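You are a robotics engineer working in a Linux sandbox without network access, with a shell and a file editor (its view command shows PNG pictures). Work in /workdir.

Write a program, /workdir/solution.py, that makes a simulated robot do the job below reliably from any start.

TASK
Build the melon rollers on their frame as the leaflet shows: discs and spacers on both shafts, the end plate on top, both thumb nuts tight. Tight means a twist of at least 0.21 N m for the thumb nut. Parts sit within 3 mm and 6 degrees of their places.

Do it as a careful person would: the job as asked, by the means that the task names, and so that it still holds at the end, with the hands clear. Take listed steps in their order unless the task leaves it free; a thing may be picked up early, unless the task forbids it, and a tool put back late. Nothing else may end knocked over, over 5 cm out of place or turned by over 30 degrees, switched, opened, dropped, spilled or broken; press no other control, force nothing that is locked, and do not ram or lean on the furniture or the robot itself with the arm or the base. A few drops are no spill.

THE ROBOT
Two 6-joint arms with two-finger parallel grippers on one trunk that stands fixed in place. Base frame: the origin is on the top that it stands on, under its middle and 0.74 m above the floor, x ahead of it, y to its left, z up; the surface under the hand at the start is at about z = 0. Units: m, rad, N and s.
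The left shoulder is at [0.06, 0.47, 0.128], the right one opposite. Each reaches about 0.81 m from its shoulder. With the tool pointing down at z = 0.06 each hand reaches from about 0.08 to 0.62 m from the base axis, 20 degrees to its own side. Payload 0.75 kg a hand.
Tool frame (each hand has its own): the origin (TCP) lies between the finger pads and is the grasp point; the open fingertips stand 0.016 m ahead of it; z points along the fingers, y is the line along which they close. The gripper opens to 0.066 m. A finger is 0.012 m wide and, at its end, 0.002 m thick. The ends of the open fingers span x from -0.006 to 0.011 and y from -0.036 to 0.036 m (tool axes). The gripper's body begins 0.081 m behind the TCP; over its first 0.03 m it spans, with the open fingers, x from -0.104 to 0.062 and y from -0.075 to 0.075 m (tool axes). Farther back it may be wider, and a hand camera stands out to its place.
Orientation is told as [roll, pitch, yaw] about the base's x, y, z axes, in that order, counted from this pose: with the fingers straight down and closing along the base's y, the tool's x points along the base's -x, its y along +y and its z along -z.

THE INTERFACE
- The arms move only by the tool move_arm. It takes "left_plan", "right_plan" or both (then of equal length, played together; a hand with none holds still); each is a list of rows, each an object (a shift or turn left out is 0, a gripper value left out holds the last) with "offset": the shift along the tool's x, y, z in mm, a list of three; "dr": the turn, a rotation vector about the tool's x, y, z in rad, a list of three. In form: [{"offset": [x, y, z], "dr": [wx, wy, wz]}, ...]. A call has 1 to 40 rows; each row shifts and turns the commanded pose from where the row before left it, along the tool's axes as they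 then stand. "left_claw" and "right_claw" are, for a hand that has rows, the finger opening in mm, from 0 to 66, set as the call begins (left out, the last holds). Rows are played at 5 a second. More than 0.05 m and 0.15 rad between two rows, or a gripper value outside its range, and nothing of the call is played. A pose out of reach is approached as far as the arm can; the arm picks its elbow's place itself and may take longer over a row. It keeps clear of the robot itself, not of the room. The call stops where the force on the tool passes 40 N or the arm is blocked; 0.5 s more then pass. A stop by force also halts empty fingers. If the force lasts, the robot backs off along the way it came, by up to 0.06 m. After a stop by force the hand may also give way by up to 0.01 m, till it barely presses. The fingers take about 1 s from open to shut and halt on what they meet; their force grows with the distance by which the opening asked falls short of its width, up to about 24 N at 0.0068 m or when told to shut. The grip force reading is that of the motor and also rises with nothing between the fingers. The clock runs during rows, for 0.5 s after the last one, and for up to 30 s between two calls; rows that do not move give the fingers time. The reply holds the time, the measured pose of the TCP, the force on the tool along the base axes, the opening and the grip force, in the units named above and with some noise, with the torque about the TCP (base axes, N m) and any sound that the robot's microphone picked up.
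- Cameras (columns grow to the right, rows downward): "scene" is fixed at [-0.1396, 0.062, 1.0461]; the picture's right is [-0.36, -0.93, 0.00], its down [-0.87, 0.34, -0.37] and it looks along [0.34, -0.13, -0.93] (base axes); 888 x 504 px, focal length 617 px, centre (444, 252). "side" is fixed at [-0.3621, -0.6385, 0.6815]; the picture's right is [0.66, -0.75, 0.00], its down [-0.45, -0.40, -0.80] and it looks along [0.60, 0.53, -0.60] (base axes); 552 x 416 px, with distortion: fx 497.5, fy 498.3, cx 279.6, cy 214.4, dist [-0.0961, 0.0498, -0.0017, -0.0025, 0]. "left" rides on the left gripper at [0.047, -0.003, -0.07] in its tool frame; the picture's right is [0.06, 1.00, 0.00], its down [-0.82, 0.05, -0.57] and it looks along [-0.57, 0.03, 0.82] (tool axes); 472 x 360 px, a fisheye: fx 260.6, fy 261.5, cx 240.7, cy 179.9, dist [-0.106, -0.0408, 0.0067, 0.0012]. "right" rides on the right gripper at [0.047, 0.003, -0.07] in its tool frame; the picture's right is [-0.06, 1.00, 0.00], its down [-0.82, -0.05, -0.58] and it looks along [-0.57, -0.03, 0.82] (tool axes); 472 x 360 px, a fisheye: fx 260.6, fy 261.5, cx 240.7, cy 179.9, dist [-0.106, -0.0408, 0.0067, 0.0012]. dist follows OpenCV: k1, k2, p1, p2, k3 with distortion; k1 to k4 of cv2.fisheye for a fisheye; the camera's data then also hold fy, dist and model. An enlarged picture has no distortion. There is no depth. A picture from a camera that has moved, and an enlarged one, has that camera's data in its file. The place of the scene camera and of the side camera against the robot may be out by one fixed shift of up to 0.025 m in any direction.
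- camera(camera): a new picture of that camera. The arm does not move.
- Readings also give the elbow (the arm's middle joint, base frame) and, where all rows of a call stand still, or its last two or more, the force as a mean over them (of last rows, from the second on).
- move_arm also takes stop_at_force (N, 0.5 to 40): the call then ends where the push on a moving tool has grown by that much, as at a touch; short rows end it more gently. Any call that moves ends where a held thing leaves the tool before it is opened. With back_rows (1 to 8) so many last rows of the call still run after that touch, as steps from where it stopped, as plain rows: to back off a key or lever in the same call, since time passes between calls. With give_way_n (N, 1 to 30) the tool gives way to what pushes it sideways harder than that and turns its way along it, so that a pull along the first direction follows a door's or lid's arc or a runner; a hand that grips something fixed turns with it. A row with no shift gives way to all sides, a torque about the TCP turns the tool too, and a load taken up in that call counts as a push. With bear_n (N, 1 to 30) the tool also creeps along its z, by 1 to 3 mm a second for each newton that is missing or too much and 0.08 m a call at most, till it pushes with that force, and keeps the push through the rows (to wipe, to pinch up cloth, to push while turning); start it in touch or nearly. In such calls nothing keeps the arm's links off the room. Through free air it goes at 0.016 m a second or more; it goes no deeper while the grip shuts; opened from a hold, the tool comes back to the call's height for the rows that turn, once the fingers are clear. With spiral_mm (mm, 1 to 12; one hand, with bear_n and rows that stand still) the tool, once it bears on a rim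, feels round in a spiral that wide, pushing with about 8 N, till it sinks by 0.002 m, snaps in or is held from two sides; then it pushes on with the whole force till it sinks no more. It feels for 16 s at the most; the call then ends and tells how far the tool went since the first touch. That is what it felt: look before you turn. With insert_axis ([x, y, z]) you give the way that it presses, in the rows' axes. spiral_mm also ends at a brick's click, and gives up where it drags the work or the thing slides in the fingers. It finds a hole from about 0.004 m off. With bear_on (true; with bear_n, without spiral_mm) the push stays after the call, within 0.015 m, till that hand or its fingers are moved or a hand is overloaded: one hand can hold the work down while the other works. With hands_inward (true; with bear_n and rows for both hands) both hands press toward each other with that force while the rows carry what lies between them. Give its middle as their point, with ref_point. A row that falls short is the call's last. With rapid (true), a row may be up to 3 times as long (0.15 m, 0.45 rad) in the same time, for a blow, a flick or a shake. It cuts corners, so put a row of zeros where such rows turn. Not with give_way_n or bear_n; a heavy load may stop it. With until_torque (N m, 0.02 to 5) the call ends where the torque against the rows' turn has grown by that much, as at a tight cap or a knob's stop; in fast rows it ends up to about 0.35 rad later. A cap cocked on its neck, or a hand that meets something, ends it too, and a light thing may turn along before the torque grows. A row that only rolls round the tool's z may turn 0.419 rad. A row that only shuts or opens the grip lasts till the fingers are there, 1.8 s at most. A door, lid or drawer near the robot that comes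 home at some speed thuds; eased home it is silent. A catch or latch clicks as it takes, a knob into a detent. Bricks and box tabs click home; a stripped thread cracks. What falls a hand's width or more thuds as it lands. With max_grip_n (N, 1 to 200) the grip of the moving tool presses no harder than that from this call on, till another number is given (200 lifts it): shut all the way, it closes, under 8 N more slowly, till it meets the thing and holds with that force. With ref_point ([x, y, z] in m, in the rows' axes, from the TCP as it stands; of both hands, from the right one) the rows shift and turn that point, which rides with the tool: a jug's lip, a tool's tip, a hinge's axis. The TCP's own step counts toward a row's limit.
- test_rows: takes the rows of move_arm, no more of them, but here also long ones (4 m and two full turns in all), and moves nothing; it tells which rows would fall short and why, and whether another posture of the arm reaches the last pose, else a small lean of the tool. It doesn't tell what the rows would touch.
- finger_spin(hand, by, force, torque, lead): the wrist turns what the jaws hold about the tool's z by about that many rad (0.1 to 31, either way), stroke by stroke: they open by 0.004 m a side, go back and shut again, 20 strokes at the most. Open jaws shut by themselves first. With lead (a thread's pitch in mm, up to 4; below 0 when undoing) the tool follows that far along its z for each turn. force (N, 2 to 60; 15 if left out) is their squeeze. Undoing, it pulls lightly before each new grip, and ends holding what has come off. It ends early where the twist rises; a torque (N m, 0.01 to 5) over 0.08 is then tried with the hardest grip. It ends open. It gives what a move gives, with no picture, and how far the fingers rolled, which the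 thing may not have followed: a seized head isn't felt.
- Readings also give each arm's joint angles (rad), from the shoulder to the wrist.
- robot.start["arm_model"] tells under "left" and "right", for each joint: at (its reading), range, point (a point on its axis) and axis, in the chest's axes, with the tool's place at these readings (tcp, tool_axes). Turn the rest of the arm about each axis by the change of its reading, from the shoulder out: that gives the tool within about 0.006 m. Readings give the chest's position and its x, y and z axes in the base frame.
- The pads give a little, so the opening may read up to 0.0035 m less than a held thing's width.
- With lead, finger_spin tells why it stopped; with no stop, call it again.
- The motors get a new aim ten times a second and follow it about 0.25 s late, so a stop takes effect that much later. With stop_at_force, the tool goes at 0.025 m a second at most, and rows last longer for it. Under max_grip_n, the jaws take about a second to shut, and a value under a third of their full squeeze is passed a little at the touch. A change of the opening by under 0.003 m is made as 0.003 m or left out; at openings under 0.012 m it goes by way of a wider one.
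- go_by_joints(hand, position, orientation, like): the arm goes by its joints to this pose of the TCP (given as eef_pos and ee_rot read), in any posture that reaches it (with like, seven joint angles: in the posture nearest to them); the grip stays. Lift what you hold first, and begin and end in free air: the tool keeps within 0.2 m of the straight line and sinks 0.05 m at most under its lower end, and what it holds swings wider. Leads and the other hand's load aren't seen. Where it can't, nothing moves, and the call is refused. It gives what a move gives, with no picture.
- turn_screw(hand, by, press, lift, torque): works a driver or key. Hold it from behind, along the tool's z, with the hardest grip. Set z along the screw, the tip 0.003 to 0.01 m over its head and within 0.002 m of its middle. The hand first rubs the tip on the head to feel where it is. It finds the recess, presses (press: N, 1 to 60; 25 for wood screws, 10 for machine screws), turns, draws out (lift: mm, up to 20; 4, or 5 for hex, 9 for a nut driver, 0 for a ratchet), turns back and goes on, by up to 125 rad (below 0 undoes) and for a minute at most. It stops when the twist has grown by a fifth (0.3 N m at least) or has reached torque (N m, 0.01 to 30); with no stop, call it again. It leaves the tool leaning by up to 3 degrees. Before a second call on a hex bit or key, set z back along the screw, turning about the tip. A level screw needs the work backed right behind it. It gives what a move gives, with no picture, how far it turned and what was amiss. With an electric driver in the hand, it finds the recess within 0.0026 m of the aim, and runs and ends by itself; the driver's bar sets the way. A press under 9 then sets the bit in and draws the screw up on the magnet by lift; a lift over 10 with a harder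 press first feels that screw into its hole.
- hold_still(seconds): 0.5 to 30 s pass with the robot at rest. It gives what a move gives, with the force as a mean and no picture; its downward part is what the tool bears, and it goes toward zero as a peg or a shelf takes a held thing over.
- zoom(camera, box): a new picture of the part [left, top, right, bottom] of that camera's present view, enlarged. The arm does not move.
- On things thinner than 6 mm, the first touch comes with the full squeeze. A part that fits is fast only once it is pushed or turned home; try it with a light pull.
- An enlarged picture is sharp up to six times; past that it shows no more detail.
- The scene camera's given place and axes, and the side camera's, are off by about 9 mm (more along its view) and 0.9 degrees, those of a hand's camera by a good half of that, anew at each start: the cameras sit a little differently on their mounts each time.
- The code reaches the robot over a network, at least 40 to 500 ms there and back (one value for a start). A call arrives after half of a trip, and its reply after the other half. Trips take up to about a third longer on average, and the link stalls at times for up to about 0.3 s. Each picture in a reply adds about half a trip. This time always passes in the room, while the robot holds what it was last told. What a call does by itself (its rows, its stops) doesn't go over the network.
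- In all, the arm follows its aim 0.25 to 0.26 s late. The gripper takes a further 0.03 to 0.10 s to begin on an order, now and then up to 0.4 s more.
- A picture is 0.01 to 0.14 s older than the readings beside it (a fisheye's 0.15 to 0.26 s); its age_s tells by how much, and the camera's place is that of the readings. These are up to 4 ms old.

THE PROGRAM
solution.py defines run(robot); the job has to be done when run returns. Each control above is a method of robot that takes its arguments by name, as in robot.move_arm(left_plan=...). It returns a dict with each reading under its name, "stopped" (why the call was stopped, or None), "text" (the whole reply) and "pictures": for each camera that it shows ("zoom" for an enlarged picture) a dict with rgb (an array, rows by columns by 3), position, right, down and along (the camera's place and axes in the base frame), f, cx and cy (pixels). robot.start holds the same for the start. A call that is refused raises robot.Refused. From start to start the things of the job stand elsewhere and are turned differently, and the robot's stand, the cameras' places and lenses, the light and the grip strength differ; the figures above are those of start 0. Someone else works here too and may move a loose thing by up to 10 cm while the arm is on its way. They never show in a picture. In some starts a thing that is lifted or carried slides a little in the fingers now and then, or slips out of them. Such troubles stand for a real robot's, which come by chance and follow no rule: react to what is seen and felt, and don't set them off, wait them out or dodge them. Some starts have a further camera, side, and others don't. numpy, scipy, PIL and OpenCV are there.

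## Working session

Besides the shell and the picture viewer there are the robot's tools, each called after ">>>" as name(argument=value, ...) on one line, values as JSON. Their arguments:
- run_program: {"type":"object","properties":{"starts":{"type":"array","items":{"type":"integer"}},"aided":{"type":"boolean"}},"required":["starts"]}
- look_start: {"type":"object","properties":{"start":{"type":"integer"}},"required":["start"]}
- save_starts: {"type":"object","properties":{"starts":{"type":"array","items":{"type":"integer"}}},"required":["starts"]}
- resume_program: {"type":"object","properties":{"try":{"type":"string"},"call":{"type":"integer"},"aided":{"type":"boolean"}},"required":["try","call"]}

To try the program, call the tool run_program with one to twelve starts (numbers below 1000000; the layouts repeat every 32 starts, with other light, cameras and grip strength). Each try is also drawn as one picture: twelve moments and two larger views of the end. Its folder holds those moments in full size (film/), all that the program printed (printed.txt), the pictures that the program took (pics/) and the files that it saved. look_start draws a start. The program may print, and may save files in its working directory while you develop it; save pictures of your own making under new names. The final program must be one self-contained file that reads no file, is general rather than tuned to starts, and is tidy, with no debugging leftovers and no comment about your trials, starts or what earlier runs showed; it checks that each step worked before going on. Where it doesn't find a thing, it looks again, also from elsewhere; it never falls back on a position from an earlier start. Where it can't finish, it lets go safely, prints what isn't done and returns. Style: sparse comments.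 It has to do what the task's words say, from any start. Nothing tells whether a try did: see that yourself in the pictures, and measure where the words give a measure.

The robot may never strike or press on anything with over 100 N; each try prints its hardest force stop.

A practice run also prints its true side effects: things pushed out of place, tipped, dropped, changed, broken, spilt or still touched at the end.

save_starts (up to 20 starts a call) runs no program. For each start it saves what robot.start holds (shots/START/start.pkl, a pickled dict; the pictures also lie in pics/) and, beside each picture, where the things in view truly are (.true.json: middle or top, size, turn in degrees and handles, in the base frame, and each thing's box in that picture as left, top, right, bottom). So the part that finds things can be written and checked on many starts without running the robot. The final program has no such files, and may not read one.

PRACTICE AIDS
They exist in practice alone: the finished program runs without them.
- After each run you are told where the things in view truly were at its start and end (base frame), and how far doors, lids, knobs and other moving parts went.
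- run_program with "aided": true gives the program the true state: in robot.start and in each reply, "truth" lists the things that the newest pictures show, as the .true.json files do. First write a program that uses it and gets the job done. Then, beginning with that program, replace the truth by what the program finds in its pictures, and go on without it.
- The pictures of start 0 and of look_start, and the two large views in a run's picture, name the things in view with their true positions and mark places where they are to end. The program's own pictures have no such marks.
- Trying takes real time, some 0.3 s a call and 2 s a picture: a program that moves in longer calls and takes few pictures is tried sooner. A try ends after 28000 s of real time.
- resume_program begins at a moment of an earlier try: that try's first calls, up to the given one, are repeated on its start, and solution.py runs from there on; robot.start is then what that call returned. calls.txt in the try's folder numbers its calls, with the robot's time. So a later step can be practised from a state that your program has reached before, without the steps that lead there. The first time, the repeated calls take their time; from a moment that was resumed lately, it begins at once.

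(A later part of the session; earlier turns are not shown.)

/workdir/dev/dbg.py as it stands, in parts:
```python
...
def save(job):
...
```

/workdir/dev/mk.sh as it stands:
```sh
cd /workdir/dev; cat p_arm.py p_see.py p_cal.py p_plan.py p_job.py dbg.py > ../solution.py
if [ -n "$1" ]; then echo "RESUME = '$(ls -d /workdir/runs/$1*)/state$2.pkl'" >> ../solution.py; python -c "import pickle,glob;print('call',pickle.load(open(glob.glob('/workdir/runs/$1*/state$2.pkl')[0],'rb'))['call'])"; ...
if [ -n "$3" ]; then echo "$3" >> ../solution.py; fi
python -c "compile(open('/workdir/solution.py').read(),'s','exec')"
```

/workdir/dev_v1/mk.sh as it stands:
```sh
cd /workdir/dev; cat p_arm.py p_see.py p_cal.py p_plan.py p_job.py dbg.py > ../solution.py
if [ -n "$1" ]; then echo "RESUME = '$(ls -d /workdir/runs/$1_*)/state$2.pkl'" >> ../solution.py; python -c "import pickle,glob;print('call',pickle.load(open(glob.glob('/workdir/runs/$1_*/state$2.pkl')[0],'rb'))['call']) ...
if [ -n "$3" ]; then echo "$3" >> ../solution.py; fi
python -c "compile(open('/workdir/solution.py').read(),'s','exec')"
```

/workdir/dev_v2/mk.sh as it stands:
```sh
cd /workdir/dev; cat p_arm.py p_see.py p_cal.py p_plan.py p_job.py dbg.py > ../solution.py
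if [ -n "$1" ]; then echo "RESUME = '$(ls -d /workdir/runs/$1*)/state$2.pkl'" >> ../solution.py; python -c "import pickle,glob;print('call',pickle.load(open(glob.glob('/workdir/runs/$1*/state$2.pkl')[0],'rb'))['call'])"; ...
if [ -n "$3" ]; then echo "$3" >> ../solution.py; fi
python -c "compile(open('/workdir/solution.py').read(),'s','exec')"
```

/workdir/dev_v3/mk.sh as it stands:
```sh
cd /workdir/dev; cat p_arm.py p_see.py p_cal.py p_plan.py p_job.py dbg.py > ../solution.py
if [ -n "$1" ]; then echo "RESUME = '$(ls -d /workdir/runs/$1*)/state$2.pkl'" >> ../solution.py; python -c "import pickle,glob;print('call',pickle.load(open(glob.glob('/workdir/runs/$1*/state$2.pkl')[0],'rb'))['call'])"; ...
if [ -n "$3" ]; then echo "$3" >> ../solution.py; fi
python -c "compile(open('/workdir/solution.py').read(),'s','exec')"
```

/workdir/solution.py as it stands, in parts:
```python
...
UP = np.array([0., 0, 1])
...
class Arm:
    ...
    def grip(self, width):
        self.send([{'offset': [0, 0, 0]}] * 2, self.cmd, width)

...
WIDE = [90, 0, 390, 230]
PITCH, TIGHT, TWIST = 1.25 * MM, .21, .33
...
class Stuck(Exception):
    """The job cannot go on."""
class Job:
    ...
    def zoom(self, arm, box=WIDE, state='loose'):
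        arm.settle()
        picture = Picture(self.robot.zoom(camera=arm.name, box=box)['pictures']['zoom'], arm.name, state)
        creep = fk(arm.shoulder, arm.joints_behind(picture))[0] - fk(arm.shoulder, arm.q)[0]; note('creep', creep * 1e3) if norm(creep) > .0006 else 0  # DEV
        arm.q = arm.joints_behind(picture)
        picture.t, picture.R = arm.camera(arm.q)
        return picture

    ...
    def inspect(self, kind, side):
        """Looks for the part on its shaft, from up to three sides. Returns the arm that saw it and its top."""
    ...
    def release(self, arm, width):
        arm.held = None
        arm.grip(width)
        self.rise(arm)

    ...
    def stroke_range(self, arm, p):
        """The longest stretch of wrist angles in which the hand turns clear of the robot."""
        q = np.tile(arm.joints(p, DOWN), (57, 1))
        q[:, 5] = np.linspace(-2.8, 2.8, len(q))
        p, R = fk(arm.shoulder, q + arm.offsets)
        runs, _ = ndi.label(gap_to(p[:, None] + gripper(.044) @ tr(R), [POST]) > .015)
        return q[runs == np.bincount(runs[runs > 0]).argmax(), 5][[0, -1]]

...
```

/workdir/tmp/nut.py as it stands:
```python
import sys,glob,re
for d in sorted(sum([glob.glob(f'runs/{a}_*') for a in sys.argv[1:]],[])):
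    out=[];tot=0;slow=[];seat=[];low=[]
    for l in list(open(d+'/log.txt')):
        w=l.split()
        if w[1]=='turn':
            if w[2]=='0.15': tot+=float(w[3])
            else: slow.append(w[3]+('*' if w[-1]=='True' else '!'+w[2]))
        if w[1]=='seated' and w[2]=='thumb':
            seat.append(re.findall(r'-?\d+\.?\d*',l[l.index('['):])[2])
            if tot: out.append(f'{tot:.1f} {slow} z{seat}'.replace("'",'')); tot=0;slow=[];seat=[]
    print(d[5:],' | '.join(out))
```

```bash
cd /workdir; python tmp/st.py 035; python tmp/nut.py 035 | head -40; grep -h " keys " runs/035_start6[45]/log.txt | cut -c1-300 | head -20; grep -h " sound " runs/035_*/log.txt | cut -c1-260; grep -l -i "crack" runs/035_*/*.txt
```

```text
035_start64 grip 28.0 2 2 2 2 2 3 3 2 2 2 3 2 2 6 1 3 2 ['141:he part is no longer there', '696:stopped in row 9 (right hand): the hel']
035_start65 grip 32.9 2 6 2 2 2 2 2 3 2 2 2 8 2 6 1 2 2 ['293:he part is no longer there', '687:stopped in row 8 (right hand): the hel']
035_start66 grip 22.0 3 2 2 2 2 2 3 2 2 2 4 4 8 2 2 2 2 ['158:he part is no longer there']
035_start67 grip 22.7 2 2 2 2 2 2 2 2 2 2 2 2 2 2 1 2 2 ['238:he part is no longer there']
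035_start68 grip 25.7 2 2 2 2 2 2 3 2 2 5 2 5 2 2 1 2 2 ['463:he hand would fall short', '467:he hand would fall short', '471:he hand would fall short']
035_start69 grip 32.7 2 2 3 2 2 2 2 2 2 3 2 2 2 2 1 2 2 []
035_start70 grip 30.2 2 3 3 2 2 2 2 2 2 2 2 2 2 6 1 2 2 ['452:he hand would fall short', '456:he hand would fall short', '460:he hand would fall short']
035_start72 grip 26.0 2 2 2 6 2 2 2 2 2 2 2 2 2 2 1 2 2 ['186:he part is no longer there']
035_start77 grip 23.8 2 2 2 2 2 2 2 2 2 2 2 2 2 3 1 2 2 []
035_start83 grip 32.9 2 2 3 2 3 2 2 2 2 2 2 2 2 2 1 2 2 ['747:stopped in row 8 (right hand): the hel']
035_start86 grip 32.8 3 6 5 2 2 6 2 2 2 2 2 6 2 6 1 2 2 []
035_start91 grip 33.2 2 2 2 2 2 2 2 5 2 2 2 2 2 2 1 2 2 ['180:he part is no longer there', '623:topped in row 10 (right hand): the hel', '786:stopped in row 6 (left hand): the held']
close  nut 36 med 0.75 ['0.5 035/67:636', '0.59 035/91:676', '0.6 035/91:781', '0.61 035/86:774']
close acer 33 med 0.88 ['0.09 035/65:290', '0.73 035/67:326', '0.73 035/69:339', '0.73 035/83:335']
close disc 171 med 0.88 ['0.05 035/91:177', '0.07 035/67:235', '0.09 035/66:155', '0.1 035/64:138']
close late 22 med 0.87 ['0.69 035/65:710', '0.72 035/83:682', '0.74 035/67:612', '0.75 035/70:604']
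down 180 med -0.8 ['-5.4 035/83:728', '-3.9 035/65:278', '-3.6 035/64:562', '-3.6 035/70:142']
frame 12 med 0.73 ['0.65 035/70:80', '0.67 035/86:80', '0.68 035/64:80', '0.68 035/72:80']
held  nut 24 med 0.8 ['0.5 035/86:670', '0.51 035/86:782', '0.51 035/91:914', '0.54 035/67:756']
held acer 24 med 0.8 ['0.63 035/86:321', '0.66 035/91:342', '0.69 035/65:366', '0.7 035/64:347']
held disc 144 med 0.85 ['0.64 035/69:235', '0.65 035/69:383', '0.67 035/86:282', '0.69 035/86:131']
held late 12 med 0.81 ['0.66 035/65:745', '0.67 035/67:619', '0.68 035/69:627', '0.71 035/64:673']
seated  nut 48 med 0.65 ['0.5 035/86:862', '0.5 035/91:984', '0.52 035/67:740', '0.56 035/68:723']
seated acer 24 med 0.79 ['0.76 035/67:346', '0.76 035/69:310', '0.76 035/86:339', '0.76 035/86:367']
seated disc 144 med 0.88 ['0.6 035/86:397', '0.68 035/65:421', '0.69 035/91:403', '0.72 035/64:440']
seated late 12 med 0.67 ['0.52 035/86:656', '0.55 035/64:684', '0.56 035/67:629', '0.6 035/65:757']
stub 196 med 0.89 ['0.59 035/86:631', '0.61 035/86:632', '0.66 035/69:611', '0.66 035/69:612']
stubP 24 med 0.7 ['0.5 035/65:877', '0.59 035/86:783', '0.6 035/65:772', '0.6 035/69:658']
035_start64 36.6 [0.236*, 0.274*] z[3.6, -3.2] | 36.6 [0.196*, 0.221*] z[3.2, -3.3]
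035_start65 36.7 [0.078*, 0.043*] z[2.8, -3.9] | 36.7 [0.087*, 0.036*] z[2.8, -3.9]
035_start66 36.8 [0.602*, 0.816*] z[4., -3.2] | 36.9 [0.932*, 0.976*] z[3.7, -3.5]
035_start67 38.4 [0.1*, 0.11*] z[3.3, -3.4] | 36.8 [0.455*, 0.608*] z[3.6, -3.9]
035_start68 36.7 [0.491*, 0.509*] z[4.1, -2.1] | 36.6 [0.185*, 0.224*] z[3.3, -4.]
035_start69 36.6 [0.225*, 0.25*] z[5.4, -1.6] | 36.6 [0.523*, 0.036*] z[3., -4.2]
035_start70 36.7 [0.568*, 0.077*] z[1.9, -5.] | 36.7 [0.608*, 0.092*] z[1.6, -5.8]
035_start72 36.7 [0.408*, 0.213*] z[4.5, -1.9] | 36.7 [0.446*, 0.497*] z[5.3, -1.7]
035_start77 36.9 [0.215*, 0.224*] z[3.4, -3.6] | 36.6 [1.071*, 0.313*] z[3.6, -3.6]
035_start83 36.6 [0.209*, 0.218*] z[4.2, -2.2] | 36.7 [0.566*, 0.042*] z[4.3, -3.1]
035_start86 36.6 [0.438*, 0.065*] z[4.8, -2.4] | 36.6 [0.463*, 0.075*] z[3.9, -2.8]
035_start91 36.5 [0.522*, 0.042*] z[3.3, -2.5] | 36.5 [0.131*, 0.045*] z[4.4, -2.7]
1 keys {"left joints allow a turn about the tool's z of": '[2.967, -2.967]'}
2 keys {"right joints allow a turn about the tool's z of": '[2.967, -2.967]'}
3 keys {'1.82 times; it has an f, cx and cy of its own': ''}
4 keys {'1.81 times; it has an f, cx and cy of its own': ''}
8 keys {'left_mean force': '[-1.74, -0.47, -3.24]', 'right_mean force': '[1.44, 1.08, 0.63]'}
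9 keys {'0.77 times; it has an f, cx and cy of its own': ''}
84 keys {'every row is in reach': ''}
116 keys {'2.15 times; it has an f, cx and cy of its own': ''}
117 keys {'5.17 times; it has an f, cx and cy of its own': ''}
130 keys {'4.88 times; it has an f, cx and cy of its own': ''}
157 keys {'1.94 times; it has an f, cx and cy of its own': ''}
158 keys {'4.50 times; it has an f, cx and cy of its own': ''}
174 keys {'4.51 times; it has an f, cx and cy of its own': ''}
190 keys {'2.51 times; it has an f, cx and cy of its own': ''}
191 keys {'4.82 times; it has an f, cx and cy of its own': ''}
209 keys {'4.89 times; it has an f, cx and cy of its own': ''}
225 keys {'2.27 times; it has an f, cx and cy of its own': ''}
226 keys {'4.68 times; it has an f, cx and cy of its own': ''}
242 keys {'4.83 times; it has an f, cx and cy of its own': ''}
261 keys {'2.92 times; it has an f, cx and cy of its own': ''}
696 sound  [0.0, 1.0, 0.0], [0.0, 0.0, 1.0]] heard: thud stopped in row 9 (right hand): the held thing left the tool; the commanded pose is now the measured one
687 sound  [0.0, 1.0, 0.0], [0.0, 0.0, 1.0]] heard: thud stopped in row 8 (right hand): the held thing left the tool; the commanded pose is now the measured one
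623 sound [0.0, 1.0, 0.0], [0.0, 0.0, 1.0]] heard: thud stopped in row 10 (right hand): the held thing left the tool; the commanded pose is now the measured one
```

View /workdir/runs/035_start65/film.png

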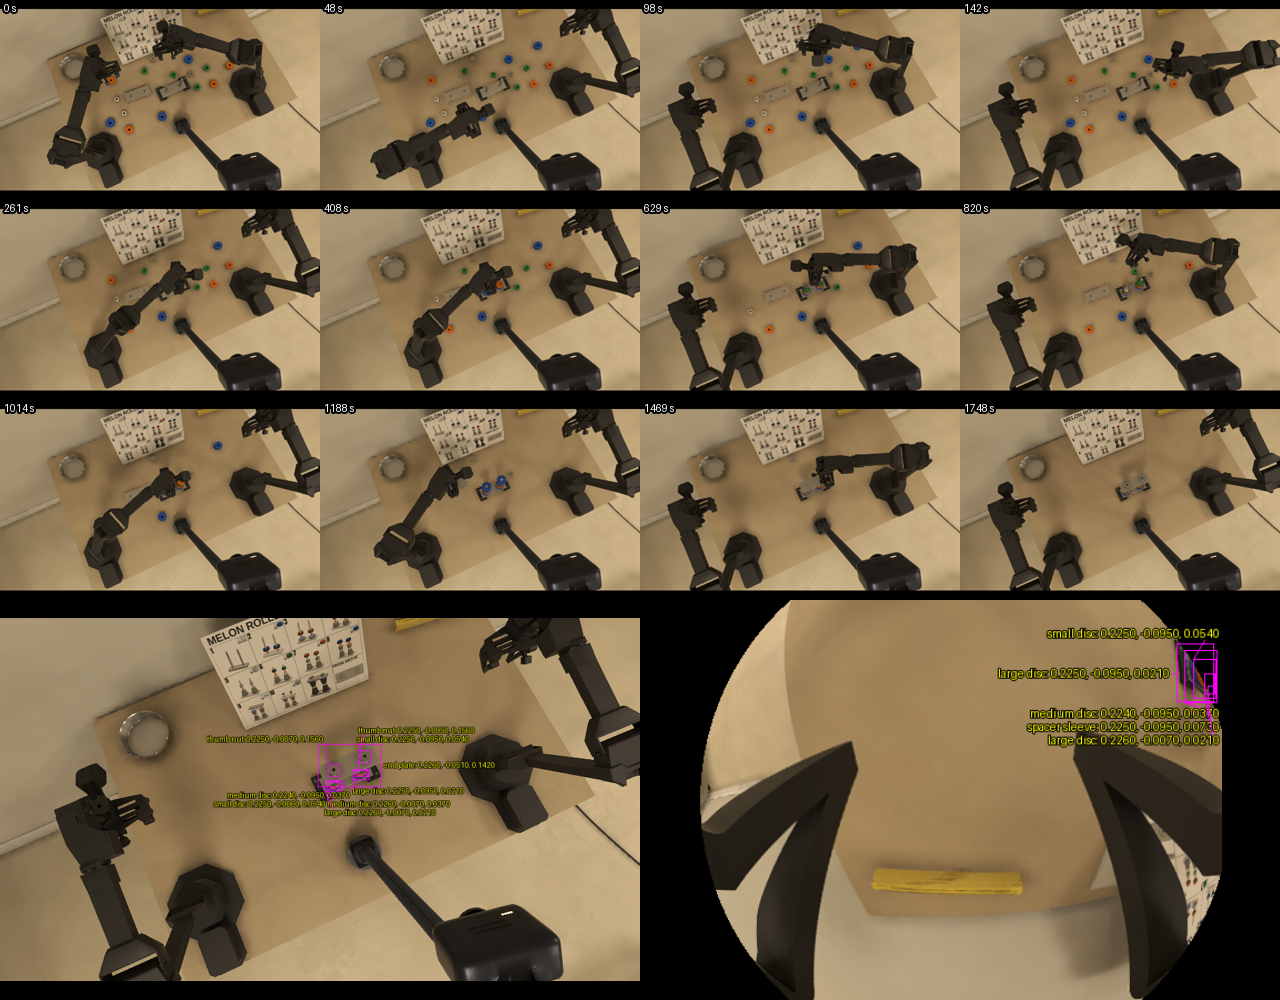

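```bash
cd /workdir; for s in 66 67 65 77; do echo $s; grep " turn " runs/035_start$s/log.txt | awk '{print}' | cut -c1-150 | grep -n "True\|0.33" ; done; grep -h " keys " runs/035_*/log.txt | grep -v "times; it has" | cut -d' ' -f3- | cut -c1-70 | sed 's/[0-9.-]\+/N/g' | sort | uniq -c | sort -rn | head -20; grep -n "until_torque" runs/035_start66/calls.txt | tail -4 | cut -c1-600
```

```text
66
9:806 turn 0.15 3.233 1.3 [0.9 0.5 0. ] 0.0285 -0.19 [-1.5  5.   0.7] True
10:812 turn 0.33 0.602 1.3 [0.4 3.2 1.7] 0.0274 -0.16 [-1.8  6.2  0.5] True
11:821 turn 0.33 0.816 1.3 [0.8 4.4 2.6] 0.0277 -0.16 [-2.1  5.6  0.9] True
18:924 turn 0.15 3.309 1.0 [ 0.   0.3 -0. ] 0.0285 -0.27 [ 1.  -1.6  2.6] True
19:928 turn 0.33 0.932 1.0 [ 1.1  3.5 -0.4] 0.0281 -0.26 [-1.1  1.8  0.4] True
20:936 turn 0.33 0.976 1.0 [ 1.9  4.2 -0.1] 0.0281 -0.24 [ 0.5 -0.2  3.8] True
67
9:724 turn 0.15 4.827 0.7 [-1.3  0.5  0.3] 0.0285 -0.19 [-1.2 -1.8  0.9] True
10:731 turn 0.33 0.1 0.7 [-0.8  0.2  0.2] 0.0285 -0.11 [-1.3 -1.5 -0.3] True
11:735 turn 0.33 0.11 0.7 [-0.6 -0.5  0. ] 0.0285 -0.11 [-0.9 -1.1 -0.3] True
18:820 turn 0.15 3.256 0.9 [0.9 1.1 0.9] 0.0285 -0.16 [  3.7 -11.7   6. ] True
19:829 turn 0.33 0.455 0.9 [-0.8  4.   1.2] 0.0277 -0.06 [ 4.8 -9.1  9.1] True
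20:836 turn 0.33 0.608 0.9 [-0.7  4.3  0.3] 0.0274 -0.23 [ 2.9 -5.2  6.9] True
65
9:822 turn 0.15 3.072 0.1 [-1.2 -0.2  0.7] 0.0282 -0.28 [-1.8 -2.8  0.3] True
10:829 turn 0.33 0.078 0.1 [0.  0.3 0.1] 0.029 -0.17 [-2.6 -3.5 -0.2] True
11:833 turn 0.33 0.043 0.1 [0.  0.1 0.3] 0.0288 -0.23 [-2.7 -4.1  0. ] True
18:935 turn 0.15 3.151 0.1 [-0.3 -0.5 -0.8] 0.0282 -0.33 [1.  1.  1.1] True
19:943 turn 0.33 0.087 0.1 [-0.4  0.2 -0.7] 0.0286 -0.1 [ 0.  -1.2  0.3] True
20:949 turn 0.33 0.036 0.1 [-0.5  0.1 -0.4] 0.0282 -0.31 [0.1 1.5 0.8] True
77
9:701 turn 0.15 3.273 0.7 [-0.6  0.5  0.3] 0.0283 -0.23 [-1.1 -1.  -0.4] True
10:705 turn 0.33 0.215 0.7 [-0.2  0.4  0.3] 0.0285 -0.06 [-1.4 -1.3 -0.8] True
11:709 turn 0.33 0.224 0.7 [-0.6  0.5  0.3] 0.0285 -0.08 [-1.6 -1.4  0.3] True
18:817 turn 0.15 3.099 1.0 [-0.9 -0.2  0.3] 0.0283 -0.24 [-5.5 -8.9 -0.6] True
19:824 turn 0.33 1.071 1.0 [-3.4 -1.3  1.4] 0.0274 -0.35 [-5.5 -9.3 -1.1] True
20:831 turn 0.33 0.313 1.0 [ 0.1 -2.6  1.1] 0.0279 -0.16 [-4.5 -9.3  1.1] True
     20 {'stopped in row N (left hand)': 'the torque grew by the amount asked
     18 {'stopped in row N (right hand)': 'the torque grew by the amount aske
     13 {'stopped in row N (right hand)': 'the torque grew by the amount asked
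     12 {'every row is in reach': ''}
     12 {"right joints allow a turn about the tool's z of": '[N, N]'}
     12 {"left joints allow a turn about the tool's z of": '[N, N]'}
      7 {'stopped in row N (left hand)': 'the torque grew by the amount asked;
      6 {'left_mean force': '[N, N, N]', 'right_mean force': '[N,
      3 {'left_mean force': '[N, N, N]', 'right_mean force': '[N
      2 {'left_mean force': '[N, N, N]', 'right_mean force': '[N, 
      2 {'heard': 'thud', 'stopped in row N (right hand)': 'the held thing lef
      1 {'stopped in row N (right hand)': 'the held thing left the tool; the c
      1 {'stopped in row N (left hand)': 'the held thing left the tool; the co
      1 {'right hand would fall short': "row N, N, N (row N: the arm would mee
      1 {'left_mean force': '[N, N, N]', 'right_mean force': '[N, N
      1 {'left hand would fall short': "row N, N, N (row N: the arm would meet
      1 {'heard': 'thud', 'stopped in row N (right hand)': 'the held thing le
```

```bash
cd /workdir; grep -l "until_torque\|finger_spin" dev/*.py tmp/*.py; ls runs | sed 's/_start.*//' | uniq -c | tr '\n' ' '; for f in $(grep -l "until_torque\|finger_spin" dev/e*.py tmp/*.py); do echo "== $f"; cat $f | head -50; done | cut -c1-220 | head -120; tail -30 runs/035_start66/calls.txt | cut -c1-200
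```

```text
dev/e11.py
dev/e6.py
dev/e9.py
dev/p_arm.py
dev/p_job.py
      1 002       1 004       1 005       3 006       1 007       1 008       1 009       1 010       1 011       1 012       1 013       1 014       6 015       5 016       1 017       1 018       4 019       1 020       1 021       2 022       2 023       1 024       6 025       6 026       1 027       1 028       1 029       1 030       1 031       1 032       8 033      12 034      12 035 == dev/e11.py

def tr_nut(reply):
    return [(t['centre'], t['yaw']) for t in reply.get('truth', []) if t['name'] == 'thumb nut']

def start_nut(self, arm, side, touch, R):
    mid = touch + np.mean(self.table.stubs, 0) - self.table.stubs[side] + (PLATE_TOP - STUB_TOP) * UP
    for _ in range(2):
        arm.go(at_height(mid, touch[2] + .006), R)
        arm.go(mid + .006 * UP, R, step=.005)
        arm.go(mid - .010 * UP, R, step=.004, free=False)
        print('ref', (arm.pose[0] - mid) * 1e3, arm.force)
    arm.go(at_height(mid, touch[2] + .008), R)
    arm.go(touch + .006 * UP, R, step=.005, within=.5 * MM)
    arm.go(touch - .010 * UP, R, step=.004, free=False)
    print('on', (arm.pose[0] - touch) * 1e3, arm.force)
    arm.held = None
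    arm.roll(min(1.5, self.stroke_range(arm, touch)[1] - arm.q[5]), .3, PITCH)
    print('rolled', (arm.pose[0] - touch) * 1e3, arm.force)
    self.release(arm, .044)
Job.start_nut = start_nut

def tighten(self, arm, top):
    low, high = self.stroke_range(arm, top)
    height = top[2]
    def turn(start, angle, step, **options):
        arm.grip(.044)
        arm.roll(start - arm.q[5])
        p = at_height(top, max(height, NUT_TOP) + .002)
        if norm((arm.pose[0] - p) * [1, 1, .4]) > .6 * MM:
            arm.go(p, rz(heading(arm.pose[1] @ DOWN[0])) @ DOWN, step=.01, within=.6 * MM)
        arm.grip(0)
        before, t0, w0 = arm.q[5], arm.reply[arm.name + '_ft_torque'][2], arm.width
        stopped = arm.roll(angle, step, **options)
        print('turn', step, options.get('until_torque'), round(arm.q[5] - before, 3), (arm.pose[0] - p) * 1e3, w0, arm.width, t0, arm.reply[arm.name + '_ft_torque'][2], (stopped or '')[:110] if options.get('until_torque'
        return stopped
    def peek():
        arm.grip(.044)
        print('   nut', tr_nut(self.robot.zoom(camera='scene', box=[300, 100, 700, 400])))
    for _ in range(9):
        if turn(low, high - low, .4 if height > NUT_TOP + .003 else .2, lead=PITCH, until_torque=.15):
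            break
        height -= PITCH * 5.6 / (2 * np.pi)
    height = NUT_TOP
    peek()
    for tq in (.2, .25, .25, .3, .3, .35, .35, .4, .4):
        turn(-1, 1.2, .05, until_torque=tq)
        peek()
    self.release(arm, .044)
Job.tighten = tighten
== dev/e6.py
def run(robot):
    L,a=Arm(robot,'left'),Arm(robot,'right')
    a.offsets=np.radians([-0.31,0.3,-0.31,1.12,0.07,0])
    L.go([.3,.4,.22],DOWN)
    def near(r,name):
        t=[t for t in r['truth'] if t['name']==name][0]; return np.array(t['centre']),t['yaw'],t['tilt']
    B=[90,0,390,230]
    c=np.array([.321,-.041,0]); R=rz(np.radians(96))@DOWN
    a.go(c+[0,0,.19],R); snap(a,'pl'); a.go(c+[0,0,.07],R,within=.002); snap(a,'pl',box=B)
    a.go(c+[0,0,.0185],R,step=.02,within=.001); r=snap(a,'down',box=B); print(near(r,'end plate'))
    a.grip(0); a.grip(0,2); show(a,'grip')
    a.go(c+[0,0,.19],R); r=snap(a,'lift',box=B); t=near(r,'end plate'); show(a,'lift'); print((t[0]-a.pose[0])*1e3,t[1:])
    F=np.array([.2255,-.0496,0]); R=rz(np.radians(89.8))@DOWN
    T=F-(t[0]-a.pose[0])*[1,1,0]
    a.go(T+[0,0,.186],R,within=.0007); r=snap(a,'above',box=B); t=near(r,'end plate'); show(a,'above',T+[0,0,.186],R); print(t[0]*1e3,t[1:])
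    snap(a,'hole',box=[190,0,290,80])
    a.follow(a.line(T+[0,0,.168],R,step=.004),free=False); show(a,'on',T+[0,0,.168],R)
    r=snap(a,'s',cam='side',box=[215,130,315,210]); t=near(r,'end plate'); print(t[0]*1e3,t[1:])
    if a.pose[0][2]>.173:
        a.play([a.cmd]*3,bear_n=5,spiral_mm=3); show(a,'spiral'); a.cmd=a.pose[0]*0+fk(a.shoulder,a.q)[0],fk(a.shoulder,a.q)[1]; T=a.pose[0]*[1,1,0]; R=a.pose[1]
    a.follow(a.line(T+[0,0,.152],R,step=.004),free=False); show(a,'seat',T+[0,0,.152],R)
    r=snap(a,'s',cam='side',box=[215,130,315,210]); t=near(r,'end plate'); print(t[0]*1e3,t[1:])
    a.grip(.066,3); a.go(T+[0,0,.2],R); r=snap(a,'rel');  t=near(r,'end plate'); print(t[0]*1e3,t[1:])
    c=np.array([.3397,-.349,0]); R=DOWN; S=np.array([.2255,-.0936,0])
    a.go(c+[0,0,.2],R); a.go(c+[0,0,.07],R); snap(a,'nut',box=B)
    a.go(c+[0,0,.0195],R,step=.02,within=.001); snap(a,'down',box=B); a.grip(0); a.grip(0,2); show(a,'grip')
    a.go(c+[0,0,.2],R); snap(a,'lift',box=[170,90,310,200]); a.go(S+[.048,0,.19],R,within=.001); snap(a,'over',box=[190,0,290,80])
    T=S+[.001,.001,0]
    a.go(T+[0,0,.186],R,within=.0007); snap(a,'above',box=[170,90,310,200])
    a.follow(a.line(T+[0,0,.174],R,step=.003),free=False); show(a,'on',T+[0,0,.174],R); snap(a,'s',cam='side',box=[245,135,305,185])
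    for i in range(4):
        a.read(robot.finger_spin(hand='right',by=31,force=20,torque=.3,lead=1.25)); show(a,'spin'); print({k:v for k,v in a.reply.items() if not k.startswith(('left','right','chest','text','pict','truth'))})
        snap(a,'s',cam='side',box=[245,135,305,185])
        if a.reply['stopped']: break
    print(a.reply['text'][:150],a.reply['text'][-300:])
    dump(robot)
== dev/e9.py

def note(*a): pass
def run(robot):
    np.set_printoptions(linewidth=200, suppress=True, precision=2)
    job = Job(robot); t = job.table
    t.set_frame(np.array([.2, 0, .012]), 1.5)
    rng = np.random.default_rng(int(robot.start['left_eef_pos'][0] * 1e4))
    out = {}
    follow = Arm.follow
    def watch(self, path, *a, **k):
        follow(self, path, *a, **k)
        d = np.array(path)[-1] - self.q
        if abs(d).max() > .03: print('FAR', self.name, self.reply['time'], d * 100, self.q, [k for k in self.reply if 'hand' in k])
    Arm.follow = watch
    for arm in job.arms:
        s = np.sign(arm.shoulder[1])
        for trial in range(15):
            mode = 'ABC'[trial % 3]
            if mode == 'A':
                edge = np.array([rng.uniform(.15, .24), rng.uniform(-.05, .05), .205]); R = rz(rng.uniform(-.5, .5) + s * rng.choice([0, -1.5])) @ DOWN
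            try:
                job.travel(arm, np.array([rng.uniform(.15, .35), s * rng.uniform(.1, .3), .25]), rz(rng.uniform(-1, 1)) @ DOWN)
                arm.sweep(arm.joints(edge + .015 * UP - .04 * R[:, 0], R))
                c0 = CALLS[0]
                if mode == 'A':
                    arm.go(edge + .007 * UP, R, within=.5 * MM)
                    arm.go(edge - .001 * UP, R, step=.004, free=False)
                elif mode == 'B':
                    arm.go(edge + .024 * UP, R)
                    bias = np.zeros(3)
                    for h in (.017, .011, .005, -.001):
                        arm.go(edge + h * UP + bias, R, step=.003, free=False)
913 1744.9 s move_arm
914 1748.6 s move_arm
915 1750.1 s move_arm
916 1754.0 s move_arm
917 1755.6 s move_arm
918 1757.0 s move_arm
919 1758.5 s move_arm
920 1765.0 s move_arm
921 1766.5 s move_arm
922 1770.6 s move_arm
923 1772.3 s move_arm
924 1777.5 s move_arm
925 1779.0 s move_arm
926 1780.6 s move_arm
927 1782.2 s move_arm
928 1790.8 s move_arm
929 1792.3 s move_arm
930 1793.9 s move_arm
931 1795.4 s move_arm
932 1796.9 s move_arm
933 1798.4 s move_arm
934 1799.9 s move_arm
935 1801.5 s move_arm
936 1810.2 s move_arm
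937 1811.7 s move_arm
938 1813.2 s move_arm
939 1815.3 s move_arm
940 1816.7 s hold_still
941 1817.2 s zoom
942 1821.5 s move_arm
```

```bash
cd /workdir; cat > dev/e14.py <<'EOF'

def tr_nut(reply):
    return [(np.round(np.array(t['centre']) * 1e3, 1).tolist(), t['yaw']) for t in reply.get('truth', []) if t['name'] == 'thumb nut']

_stroke = Job.stroke
def stroke(self, arm, top, start, angle, step, torque):
    r = _stroke(self, arm, top, start, angle, step, torque)
    if r or torque != .15:
        a = round(arm.q[5] - start, 3); tq = arm.reply[arm.name + '_ft_torque'][2]
        arm.grip(.044)
        print('stroke', torque, angle, 'rolled', a, 'tq', tq, r, tr_nut(self.robot.zoom(camera=arm.name, box=WIDE)))
    return r
Job.stroke = stroke
_build = Job.build
def build(self):
    _build(self)
    for side in (1, 0):
        arm, top = self.inspect('thumb nut', side)
        low, high = self.stroke_range(arm, top)
        print('side', side, tr_nut(arm.reply), tr_nut(self.robot.zoom(camera=arm.name, box=WIDE)))
        if side:
            for tq in (.08, .12, .16, .2, .24, .28, .32, .36):
                self.stroke(arm, top, (low + high) / 2, -.5, .03, tq)
        else:
            for tq in (.12, .16, .21, .25, .3, .35, .4, .5):
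                self.stroke(arm, top, (low + high) / 2, 1.2, .03, tq)
        self.release(arm, .044)
Job.build = build
EOF
bash dev/mk.sh 035_start66 16; cat dev/e14.py >> solution.py
```

```text
call 826
```

>>> resume_program(try="035_start66", call=826, aided=true)

```text
start 66: the program crashed; ended at 1982 s after 219 calls; force stops 0; side effects: none; picture: runs/036_start66/film.png
truly, at the start (base frame, m): large disc middle [0.409, -0.089, 0.009], turned -130.0 degrees; large disc middle [0.377, 0.399, 0.009], turned -109.0 degrees; medium disc middle [0.232, -0.099, 0.009], turned -90.0 degrees; medium disc middle [0.464, 0.333, 0.009], turned 27.0 degrees; small disc middle [0.327, 0.019, 0.009], turned -96.0 degrees; small disc middle [0.23, -0.235, 0.009], turned -53.0 degrees; spacer sleeve middle [0.032, 0.239, 0.01], turned -41.0 degrees; spacer sleeve middle [0.213, 0.49, 0.01], turned -97.0 degrees; small disc middle [0.146, -0.066, 0.009], turned -9.0 degrees; small disc middle [0.132, 0.134, 0.009], turned -37.0 degrees; medium disc middle [0.259, 0.279, 0.009], turned 148.0 degrees; medium disc middle [0.308, -0.188, 0.009], turned 38.0 degrees; large disc middle [0.232, 0.426, 0.009], turned 94.0 degrees; large disc middle [0.119, 0.024, 0.009], turned 127.0 degrees; end plate middle [0.359, 0.146, 0.006], turned -108.0 degrees; thumb nut middle [0.449, 0.183, 0.009], turned 103.0 degrees
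truly, at the end (base frame, m): large disc middle [0.225, 0.144, 0.125], turned -79.0 degrees; large disc middle [0.225, 0.055, 0.021], turned -174.0 degrees; medium disc middle [0.225, 0.056, 0.108], turned -62.0 degrees; medium disc middle [0.225, 0.055, 0.037], turned -24.0 degrees; small disc middle [0.225, 0.143, 0.054], turned -98.0 degrees; small disc middle [0.225, 0.143, 0.091], turned -13.0 degrees; spacer sleeve middle [0.225, 0.055, 0.073], turned -11.0 degrees; spacer sleeve middle [0.225, 0.144, 0.073], turned -167.0 degrees; small disc middle [0.225, 0.055, 0.091], turned 9.0 degrees; small disc middle [0.225, 0.055, 0.054], turned -29.0 degrees; medium disc middle [0.225, 0.143, 0.037], turned 135.0 degrees; medium disc middle [0.225, 0.144, 0.108], turned 86.0 degrees; large disc middle [0.226, 0.143, 0.021], turned 39.0 degrees; large disc middle [0.225, 0.056, 0.125], turned 146.0 degrees; end plate middle [0.224, 0.1, 0.142], turned -90.0 degrees; thumb nut middle [0.225, 0.055, 0.156], turned 125.0 degrees
tq -0.26 True [([225.0, 55.0, 156.0], 124.0)]
stroke 0.33 1.2 rolled 1.168 tq 0.33 False [([225.0, 55.0, 156.0], 124.0)]
stroke 0.31 1.2 rolled 1.148 tq -0.13 True [([225.0, 55.0, 156.0], 124.0)]
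side 1 [([225.0, 55.0, 156.0], 124.0)] [([225.0, 55.0, 156.0], 124.0)]
stroke 0.08 -0.5 rolled 0.003 tq 0.04 True [([225.0, 55.0, 156.0], 124.0)]
stroke 0.12 -0.5 rolled -0.002 tq 0.06 True [([225.0, 55.0, 156.0], 125.0)]
stroke 0.16 -0.5 rolled -0.012 tq 0.07 True [([225.0, 55.0, 156.0], 125.0)]
stroke 0.2 -0.5 rolled -0.015 tq 0.07 True [([225.0, 55.0, 156.0], 125.0)]
stroke 0.24 -0.5 rolled -0.081 tq 0.06 True [([225.0, 55.0, 156.0], 125.0)]
stroke 0.28 -0.5 rolled -0.218 tq 0.11 True [([225.0, 55.0, 156.0], 125.0)]
stroke 0.32 -0.5 rolled -0.488 tq -0.27 False [([225.0, 55.0, 156.0], 124.0)]
stroke 0.36 -0.5 rolled -0.497 tq -0.16 False [([225.0, 55.0, 156.0], 125.0)]
side 0 [([225.0, 55.0, 156.0], 125.0)] [([225.0, 55.0, 156.0], 125.0)]
Traceback (most recent call last):
  File "solution.py", line 1465, in run
    job.build()
    ~~~~~~~~~^^
  File "solution.py", line 1545, in build
    self.stroke(arm, top, (low + high) / 2, 1.2, .03, tq)
    ~~~~~~~~~~~^^^^^^^^^^^^^^^^^^^^^^^^^^^^^^^^^^^^^^^^^^
  File "solution.py", line 1526, in stroke
    r = _stroke(self, arm, top, start, angle, step, torque)
  File "solution.py", line 1387, in stroke
    stopped = arm.roll(angle, step, lead=PITCH, until_torque=torque)
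  File "solution.py", line 267, in roll
    return self.send([{'offset': [0, 0, advance / n / MM], 'dr': [0, 0, angle / n]}] * n,
           ~~~~~~~~~^^^^^^^^^^^^^^^^^^^^^^^^^^^^^^^^^^^^^^^^^^^^^^^^^^^^^^^^^^^^^^^^^^^^^
  File "solution.py", line 171, in send
    self.read(self.robot.move_arm(**{self.name + '_plan': rows}, **options))
              ~~~~~~~~~~~~~~~~~~~^^^^^^^^^^^^^^^^^^^^^^^^^^^^^^^^^^^^^^^^^^
  File "solution.py", line 1491, in g
    r = f(**k)
Refused: the rows must be a list of 1 to 40 entries
```

```bash
cd /workdir; head -12 runs/036_start66/printed.txt; for d in runs/03[345]_*; do grep " grip " $d/log.txt | tail -1 | awk '{printf "%s ", $4}'; done; echo; cat runs/01[0-9]_*/printed.txt | grep -A1 "^turn" | tail -44 | cut -c1-170
```

```text
stroke 0.15 5.6 rolled 3.268 tq -0.21 True [([224.0, 56.0, 156.0], 125.0)]
stroke 0.33 1.2 rolled 0.707 tq -0.26 True [([225.0, 55.0, 156.0], 124.0)]
stroke 0.33 1.2 rolled 1.168 tq 0.33 False [([225.0, 55.0, 156.0], 124.0)]
stroke 0.31 1.2 rolled 1.148 tq -0.13 True [([225.0, 55.0, 156.0], 124.0)]
side 1 [([225.0, 55.0, 156.0], 124.0)] [([225.0, 55.0, 156.0], 124.0)]
stroke 0.08 -0.5 rolled 0.003 tq 0.04 True [([225.0, 55.0, 156.0], 124.0)]
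stroke 0.12 -0.5 rolled -0.002 tq 0.06 True [([225.0, 55.0, 156.0], 125.0)]
stroke 0.16 -0.5 rolled -0.012 tq 0.07 True [([225.0, 55.0, 156.0], 125.0)]
stroke 0.2 -0.5 rolled -0.015 tq 0.07 True [([225.0, 55.0, 156.0], 125.0)]
stroke 0.24 -0.5 rolled -0.081 tq 0.06 True [([225.0, 55.0, 156.0], 125.0)]
stroke 0.28 -0.5 rolled -0.218 tq 0.11 True [([225.0, 55.0, 156.0], 125.0)]
stroke 0.32 -0.5 rolled -0.488 tq -0.27 False [([225.0, 55.0, 156.0], 124.0)]
33.2 33.0 28.3 32.6 22.8 28.8 33.2 27.9 32.5 32.8 27.5 33.2 32.6 23.5 32.7 32.8 32.7 32.9 33.4 33.1 28.0 32.9 22.0 22.7 25.7 32.7 30.2 26.0 23.8 32.9 32.8 33.2 
```

```bash
cd /workdir; cat > dev/e15.py <<'EOF'

def tr_nut(reply):
    return [(np.round(np.array(t['centre']) * 1e3, 1).tolist(), t['yaw']) for t in reply.get('truth', []) if t['name'] == 'thumb nut']

def tighten(self, arm, top):
    low, high = self.stroke_range(arm, top)
    def go(start, angle, step, torque):
        r = self.stroke(arm, top, start, angle, step, torque)
        a = round(arm.q[5] - start, 3)
        arm.grip(.044)
        y = tr_nut(self.robot.zoom(camera=arm.name, box=WIDE))
        print(torque, angle, a, r, [v[1] for v in y])
        return r, y
    for _ in range(6):
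        self.stroke(arm, top, low, high - low, .4, .15)
        top = top - PITCH * (high - low) / (2 * np.pi) * UP
    for level in (.06, .12, .2, .33):
        print('level', level)
        for _ in range(8):
            r, y0 = go(-.6, 1.15, .03, level)
            if r: break
        for tq in (.06, .1, .14, .18, .22, .26, .3):
            r, y = go(0, -.4, .02, tq)
            if abs(y[0][1] - y0[0][1]) > 3: break
    raise Stuck('test')
Job.tighten = tighten
EOF
bash dev/mk.sh 035_start66 16; cat dev/e15.py >> solution.py
```

```text
call 826
```

>>> resume_program(try="035_start66", call=826, aided=true)

```text
start 66: the program ran to its end; ended at 2364 s after 393 calls; force stops 0; side effects: none; picture: runs/037_start66/film.png
truly, at the start (base frame, m): large disc middle [0.409, -0.089, 0.009], turned -130.0 degrees; large disc middle [0.377, 0.399, 0.009], turned -109.0 degrees; medium disc middle [0.232, -0.099, 0.009], turned -90.0 degrees; medium disc middle [0.464, 0.333, 0.009], turned 27.0 degrees; small disc middle [0.327, 0.019, 0.009], turned -96.0 degrees; small disc middle [0.23, -0.235, 0.009], turned -53.0 degrees; spacer sleeve middle [0.032, 0.239, 0.01], turned -41.0 degrees; spacer sleeve middle [0.213, 0.49, 0.01], turned -97.0 degrees; small disc middle [0.146, -0.066, 0.009], turned -9.0 degrees; small disc middle [0.132, 0.134, 0.009], turned -37.0 degrees; medium disc middle [0.259, 0.279, 0.009], turned 148.0 degrees; medium disc middle [0.308, -0.188, 0.009], turned 38.0 degrees; large disc middle [0.232, 0.426, 0.009], turned 94.0 degrees; large disc middle [0.119, 0.024, 0.009], turned 127.0 degrees; end plate middle [0.359, 0.146, 0.006], turned -108.0 degrees; thumb nut middle [0.449, 0.183, 0.009],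 turned 103.0 degrees
truly, at the end (base frame, m): large disc middle [0.224, 0.144, 0.125], turned -79.0 degrees; large disc middle [0.225, 0.056, 0.021], turned -174.0 degrees; medium disc middle [0.225, 0.056, 0.108], turned -62.0 degrees; medium disc middle [0.225, 0.056, 0.037], turned -24.0 degrees; small disc middle [0.224, 0.143, 0.054], turned -98.0 degrees; small disc middle [0.224, 0.144, 0.091], turned -13.0 degrees; spacer sleeve middle [0.225, 0.055, 0.073], turned -11.0 degrees; spacer sleeve middle [0.224, 0.144, 0.073], turned -167.0 degrees; small disc middle [0.224, 0.056, 0.091], turned 9.0 degrees; small disc middle [0.224, 0.055, 0.054], turned -29.0 degrees; medium disc middle [0.224, 0.143, 0.037], turned 135.0 degrees; medium disc middle [0.224, 0.144, 0.108], turned 86.0 degrees; large disc middle [0.225, 0.143, 0.021], turned 39.0 degrees; large disc middle [0.225, 0.056, 0.125], turned 146.0 degrees; end plate middle [0.224, 0.1, 0.142], turned -90.0 degrees; thumb nut middle [0.224, 0.056, 0.156], turned 125.0 degrees
level 0.06
0.06 1.15 1.155 False [125.0]
0.06 1.15 1.162 False [125.0]
0.06 1.15 0.645 True [125.0]
0.06 -0.4 -0.393 False [125.0]
0.1 -0.4 -0.411 False [125.0]
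0.14 -0.4 -0.399 False [125.0]
0.18 -0.4 -0.406 False [125.0]
0.22 -0.4 -0.4 False [125.0]
0.26 -0.4 -0.398 False [125.0]
0.3 -0.4 -0.399 False [125.0]
level 0.12
0.12 1.15 1.145 False [125.0]
0.12 1.15 1.142 False [125.0]
0.12 1.15 0.922 True [125.0]
0.06 -0.4 -0.117 True [125.0]
0.1 -0.4 -0.39 False [125.0]
0.14 -0.4 -0.401 False [125.0]
0.18 -0.4 -0.392 False [125.0]
0.22 -0.4 -0.413 False [125.0]
0.26 -0.4 -0.397 False [125.0]
0.3 -0.4 -0.407 False [125.0]
level 0.2
0.2 1.15 1.145 False [125.0]
0.2 1.15 1.127 False [125.0]
0.2 1.15 0.074 True [125.0]
0.06 -0.4 -0.044 True [125.0]
0.1 -0.4 -0.049 True [125.0]
0.14 -0.4 -0.093 True [125.0]
0.18 -0.4 -0.39 False [125.0]
0.22 -0.4 -0.398 False [125.0]
0.26 -0.4 -0.394 False [125.0]
0.3 -0.4 -0.396 False [125.0]
level 0.33
0.33 1.15 1.15 False [125.0]
0.33 1.15 1.141 False [124.0]
0.33 1.15 0.662 True [124.0]
0.06 -0.4 -0.019 True [125.0]
0.1 -0.4 -0.012 True [125.0]
0.14 -0.4 -0.013 True [125.0]
0.18 -0.4 -0.02 True [125.0]
0.22 -0.4 -0.059 True [125.0]
0.26 -0.4 -0.387 False [125.0]
0.3 -0.4 -0.4 False [125.0]
Stopped: test. Not done: thumb nut (shaft 2)
time 2363.9 left 1
```

```bash
cd /workdir; cat runs/037_start66/printed.txt | cut -c1-150
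```

```text
level 0.06
0.06 1.15 1.155 False [125.0]
0.06 1.15 1.162 False [125.0]
0.06 1.15 0.645 True [125.0]
0.06 -0.4 -0.393 False [125.0]
0.1 -0.4 -0.411 False [125.0]
0.14 -0.4 -0.399 False [125.0]
0.18 -0.4 -0.406 False [125.0]
0.22 -0.4 -0.4 False [125.0]
0.26 -0.4 -0.398 False [125.0]
0.3 -0.4 -0.399 False [125.0]
level 0.12
0.12 1.15 1.145 False [125.0]
0.12 1.15 1.142 False [125.0]
0.12 1.15 0.922 True [125.0]
0.06 -0.4 -0.117 True [125.0]
0.1 -0.4 -0.39 False [125.0]
0.14 -0.4 -0.401 False [125.0]
0.18 -0.4 -0.392 False [125.0]
0.22 -0.4 -0.413 False [125.0]
0.26 -0.4 -0.397 False [125.0]
0.3 -0.4 -0.407 False [125.0]
level 0.2
0.2 1.15 1.145 False [125.0]
0.2 1.15 1.127 False [125.0]
0.2 1.15 0.074 True [125.0]
0.06 -0.4 -0.044 True [125.0]
0.1 -0.4 -0.049 True [125.0]
0.14 -0.4 -0.093 True [125.0]
0.18 -0.4 -0.39 False [125.0]
0.22 -0.4 -0.398 False [125.0]
0.26 -0.4 -0.394 False [125.0]
0.3 -0.4 -0.396 False [125.0]
level 0.33
0.33 1.15 1.15 False [125.0]
0.33 1.15 1.141 False [124.0]
0.33 1.15 0.662 True [124.0]
0.06 -0.4 -0.019 True [125.0]
0.1 -0.4 -0.012 True [125.0]
0.14 -0.4 -0.013 True [125.0]
0.18 -0.4 -0.02 True [125.0]
0.22 -0.4 -0.059 True [125.0]
0.26 -0.4 -0.387 False [125.0]
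0.3 -0.4 -0.4 False [125.0]
Stopped: test. Not done: thumb nut (shaft 2)
time 2363.9 left 1 
```

```bash
cd /workdir; awk '$1>=684 && $1<=900' runs/035_start64/log.txt | grep -v " keys \| creep \| dip \| turn " | cut -c1-260
```

```text
684 seated end plate 0 [-0.4  0.1 -0.5] [-0.1 -0.3 -0.1] 0.55 ['spacer', 'thumb nut']
684 STEP 15 ('thumb nut', 0) 1120.6
684 pick 1120.6 thumb nut right [ 339.8 -348.8   17. ] lean 0 cost 0.0
691 close [-0.2  0.5 -0.1] 0.62
694 at [ 0.   0.4 -0.5] [ 1.4  0.6 -1.7]
695 grip 0.0286 28.0
696 sound  [0.0, 1.0, 0.0], [0.0, 0.0, 1.0]] heard: thud stopped in row 9 (right hand): the held thing left the tool; the commanded pose is now the measured one
696 SETBACK 1137.9 stopped in row 9 (right hand): the held thing left the tool; the commanded pose is now the measured one
712 noticed thumb nut [ 417.9 -425.5   17. ] 0.9354300162356459
721 fallen thumb nut [(0, (0.2, 0)), (90, (0.09, 288)), (41, (0.14, 276)), (180, (0.24, 0))] [ 416.9 -426.5   17. ] 0.16
721 right [  0. 180. -31.  46.]
721 pick 1190.2 thumb nut right [ 416.9 -426.5   17. ] lean -31 cost 1.1
728 at [ 0.8 -0.1 -0.3] [-0.8  0.6 -0.9]
729 grip 0.0282 28.0
730 put [360. -20.  17.]
752 strays [(0.5, [358, -18]), (0.33, [546, 494]), (0.33, [542, -266]), (0.33, [-74, 326]), (0.32, [112, 364]), (0.31, [-88, 122])]
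761 fallen thumb nut [(0, (0.06, 0)), (90, (0.14, 264)), (41, (0.09, 168)), (180, (0.07, 0))] [361.  -17.5  17. ] 0.13
761 right [264.  90. -31.  46.]
761 pick 1265.0 thumb nut right [361.  -17.5  17. ] lean -31 cost 1.1
773 at [ 0.4 -0.3 -1.3] [ 5.8  6.8 -2.8]
774 grip 0.0283 28.5
775 put [ 340. -100.   17.]
798 noticed thumb nut [ 338.6 -107.6   17. ] 2.4840963594976997
807 fallen thumb nut [(0, (0.18, 0)), (90, (0.07, 300)), (41, (0.12, 348)), (180, (0.24, 0))] [ 339.1 -107.6   17. ] 0.15
807 right [  0. 180. -31.  46.]
807 pick 1356.1 thumb nut right [ 339.1 -107.6   17. ] lean -31 cost 0.9
819 at [-0.5 -0.8 -0.6] [-10.9  -9.6  -2.2]
820 grip 0.0282 28.2
821 put [360. -20.  17.]
843 strays [(0.48, [360, -22]), (0.35, [544, -270]), (0.34, [546, 494]), (0.33, [-74, 326]), (0.31, [110, 364]), (0.31, [-86, 120])]
852 fallen thumb nut [(0, (0.05, 0)), (90, (0.14, 84)), (41, (0.09, 168)), (180, (0.06, 0))] [359. -20.  17.] 0.13
852 right [ 84.  90. -31.  46.]
852 pick 1075.0 thumb nut left [359. -20.  17.] lean -31 cost 1.1
861 at [ 0.6 -0.5 -0.1] [-2.   2.3 -2.6]
862 grip 0.0285 28.3
863 put [ 340. -100.   17.]
887 noticed thumb nut [341.1 -93.2  17. ] 3.3384386174032388
896 fallen thumb nut [(0, (0.27, 0)), (90, (0.07, 264)), (41, (0.15, 288)), (180, (0.15, 0))] [341.6 -93.2  17. ] 0.1
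896 pick 1528.0 thumb nut right [341.6 -93.2  17. ] lean 0 cost 0.1
```

```bash
cd /workdir; ls runs/035_start64 runs/035_start64/film; ls runs/035_start64/pics | head -20; python -c "
from PIL import Image; import glob
for f in sorted(glob.glob('runs/035_start64/film/*')): print(f, Image.open(f).size)"; df -h . | tail -1; du -sh runs
```

```text
runs/035_start64:
calls.txt
film
film.png
log.txt
pics
printed.txt
solution.py
state01.pkl
state02.pkl
state03.pkl
state04.pkl
state05.pkl
state06.pkl
state07.pkl
state08.pkl
state09.pkl
state10.pkl
state11.pkl
state12.pkl
state13.pkl
state14.pkl
state15.pkl
state16.pkl

runs/035_start64/film:
00_0s.png
01_48s.png
02_99s.png
03_194s.png
04_300s.png
05_464s.png
06_640s.png
07_833s.png
08_1027s.png
09_1274s.png
10_1573s.png
11_1934s.png
000_left.json
000_left.png
000_right.json
000_right.png
000_scene.json
000_scene.png
000_side.json
000_side.png
004_zoom.json
004_zoom.png
005_zoom.json
005_zoom.png
006_zoom.json
006_zoom.png
007_zoom.json
007_zoom.png
011_zoom.json
011_zoom.png
015_zoom.json
015_zoom.png
runs/035_start64/film/00_0s.png (640, 400)
runs/035_start64/film/01_48s.png (640, 400)
runs/035_start64/film/02_99s.png (640, 400)
runs/035_start64/film/03_194s.png (640, 400)
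runs/035_start64/film/04_300s.png (640, 400)
runs/035_start64/film/05_464s.png (640, 400)
runs/035_start64/film/06_640s.png (640, 400)
runs/035_start64/film/07_833s.png (640, 400)
runs/035_start64/film/08_1027s.png (640, 400)
runs/035_start64/film/09_1274s.png (640, 400)
runs/035_start64/film/10_1573s.png (640, 400)
runs/035_start64/film/11_1934s.png (640, 400)
/dev/vda        252G  4.5G   77G   6% /
2.9G	runs
```

```bash
cd /workdir; python - <<'EOF'
from PIL import Image
import numpy as np
ims=[Image.open(f'runs/035_start64/pics/{i:03d}_zoom.png') for i in (4,6)]
print([i.size for i in ims])
W=sum(i.size[0] for i in ims); m=Image.new('RGB',(W,ims[0].size[1])); x=0
for i in ims: m.paste(i,(x,0)); x+=i.size[0]
m.save('tmp/a.png')
EOF
```

```text
[(888, 504), (888, 504)]
```

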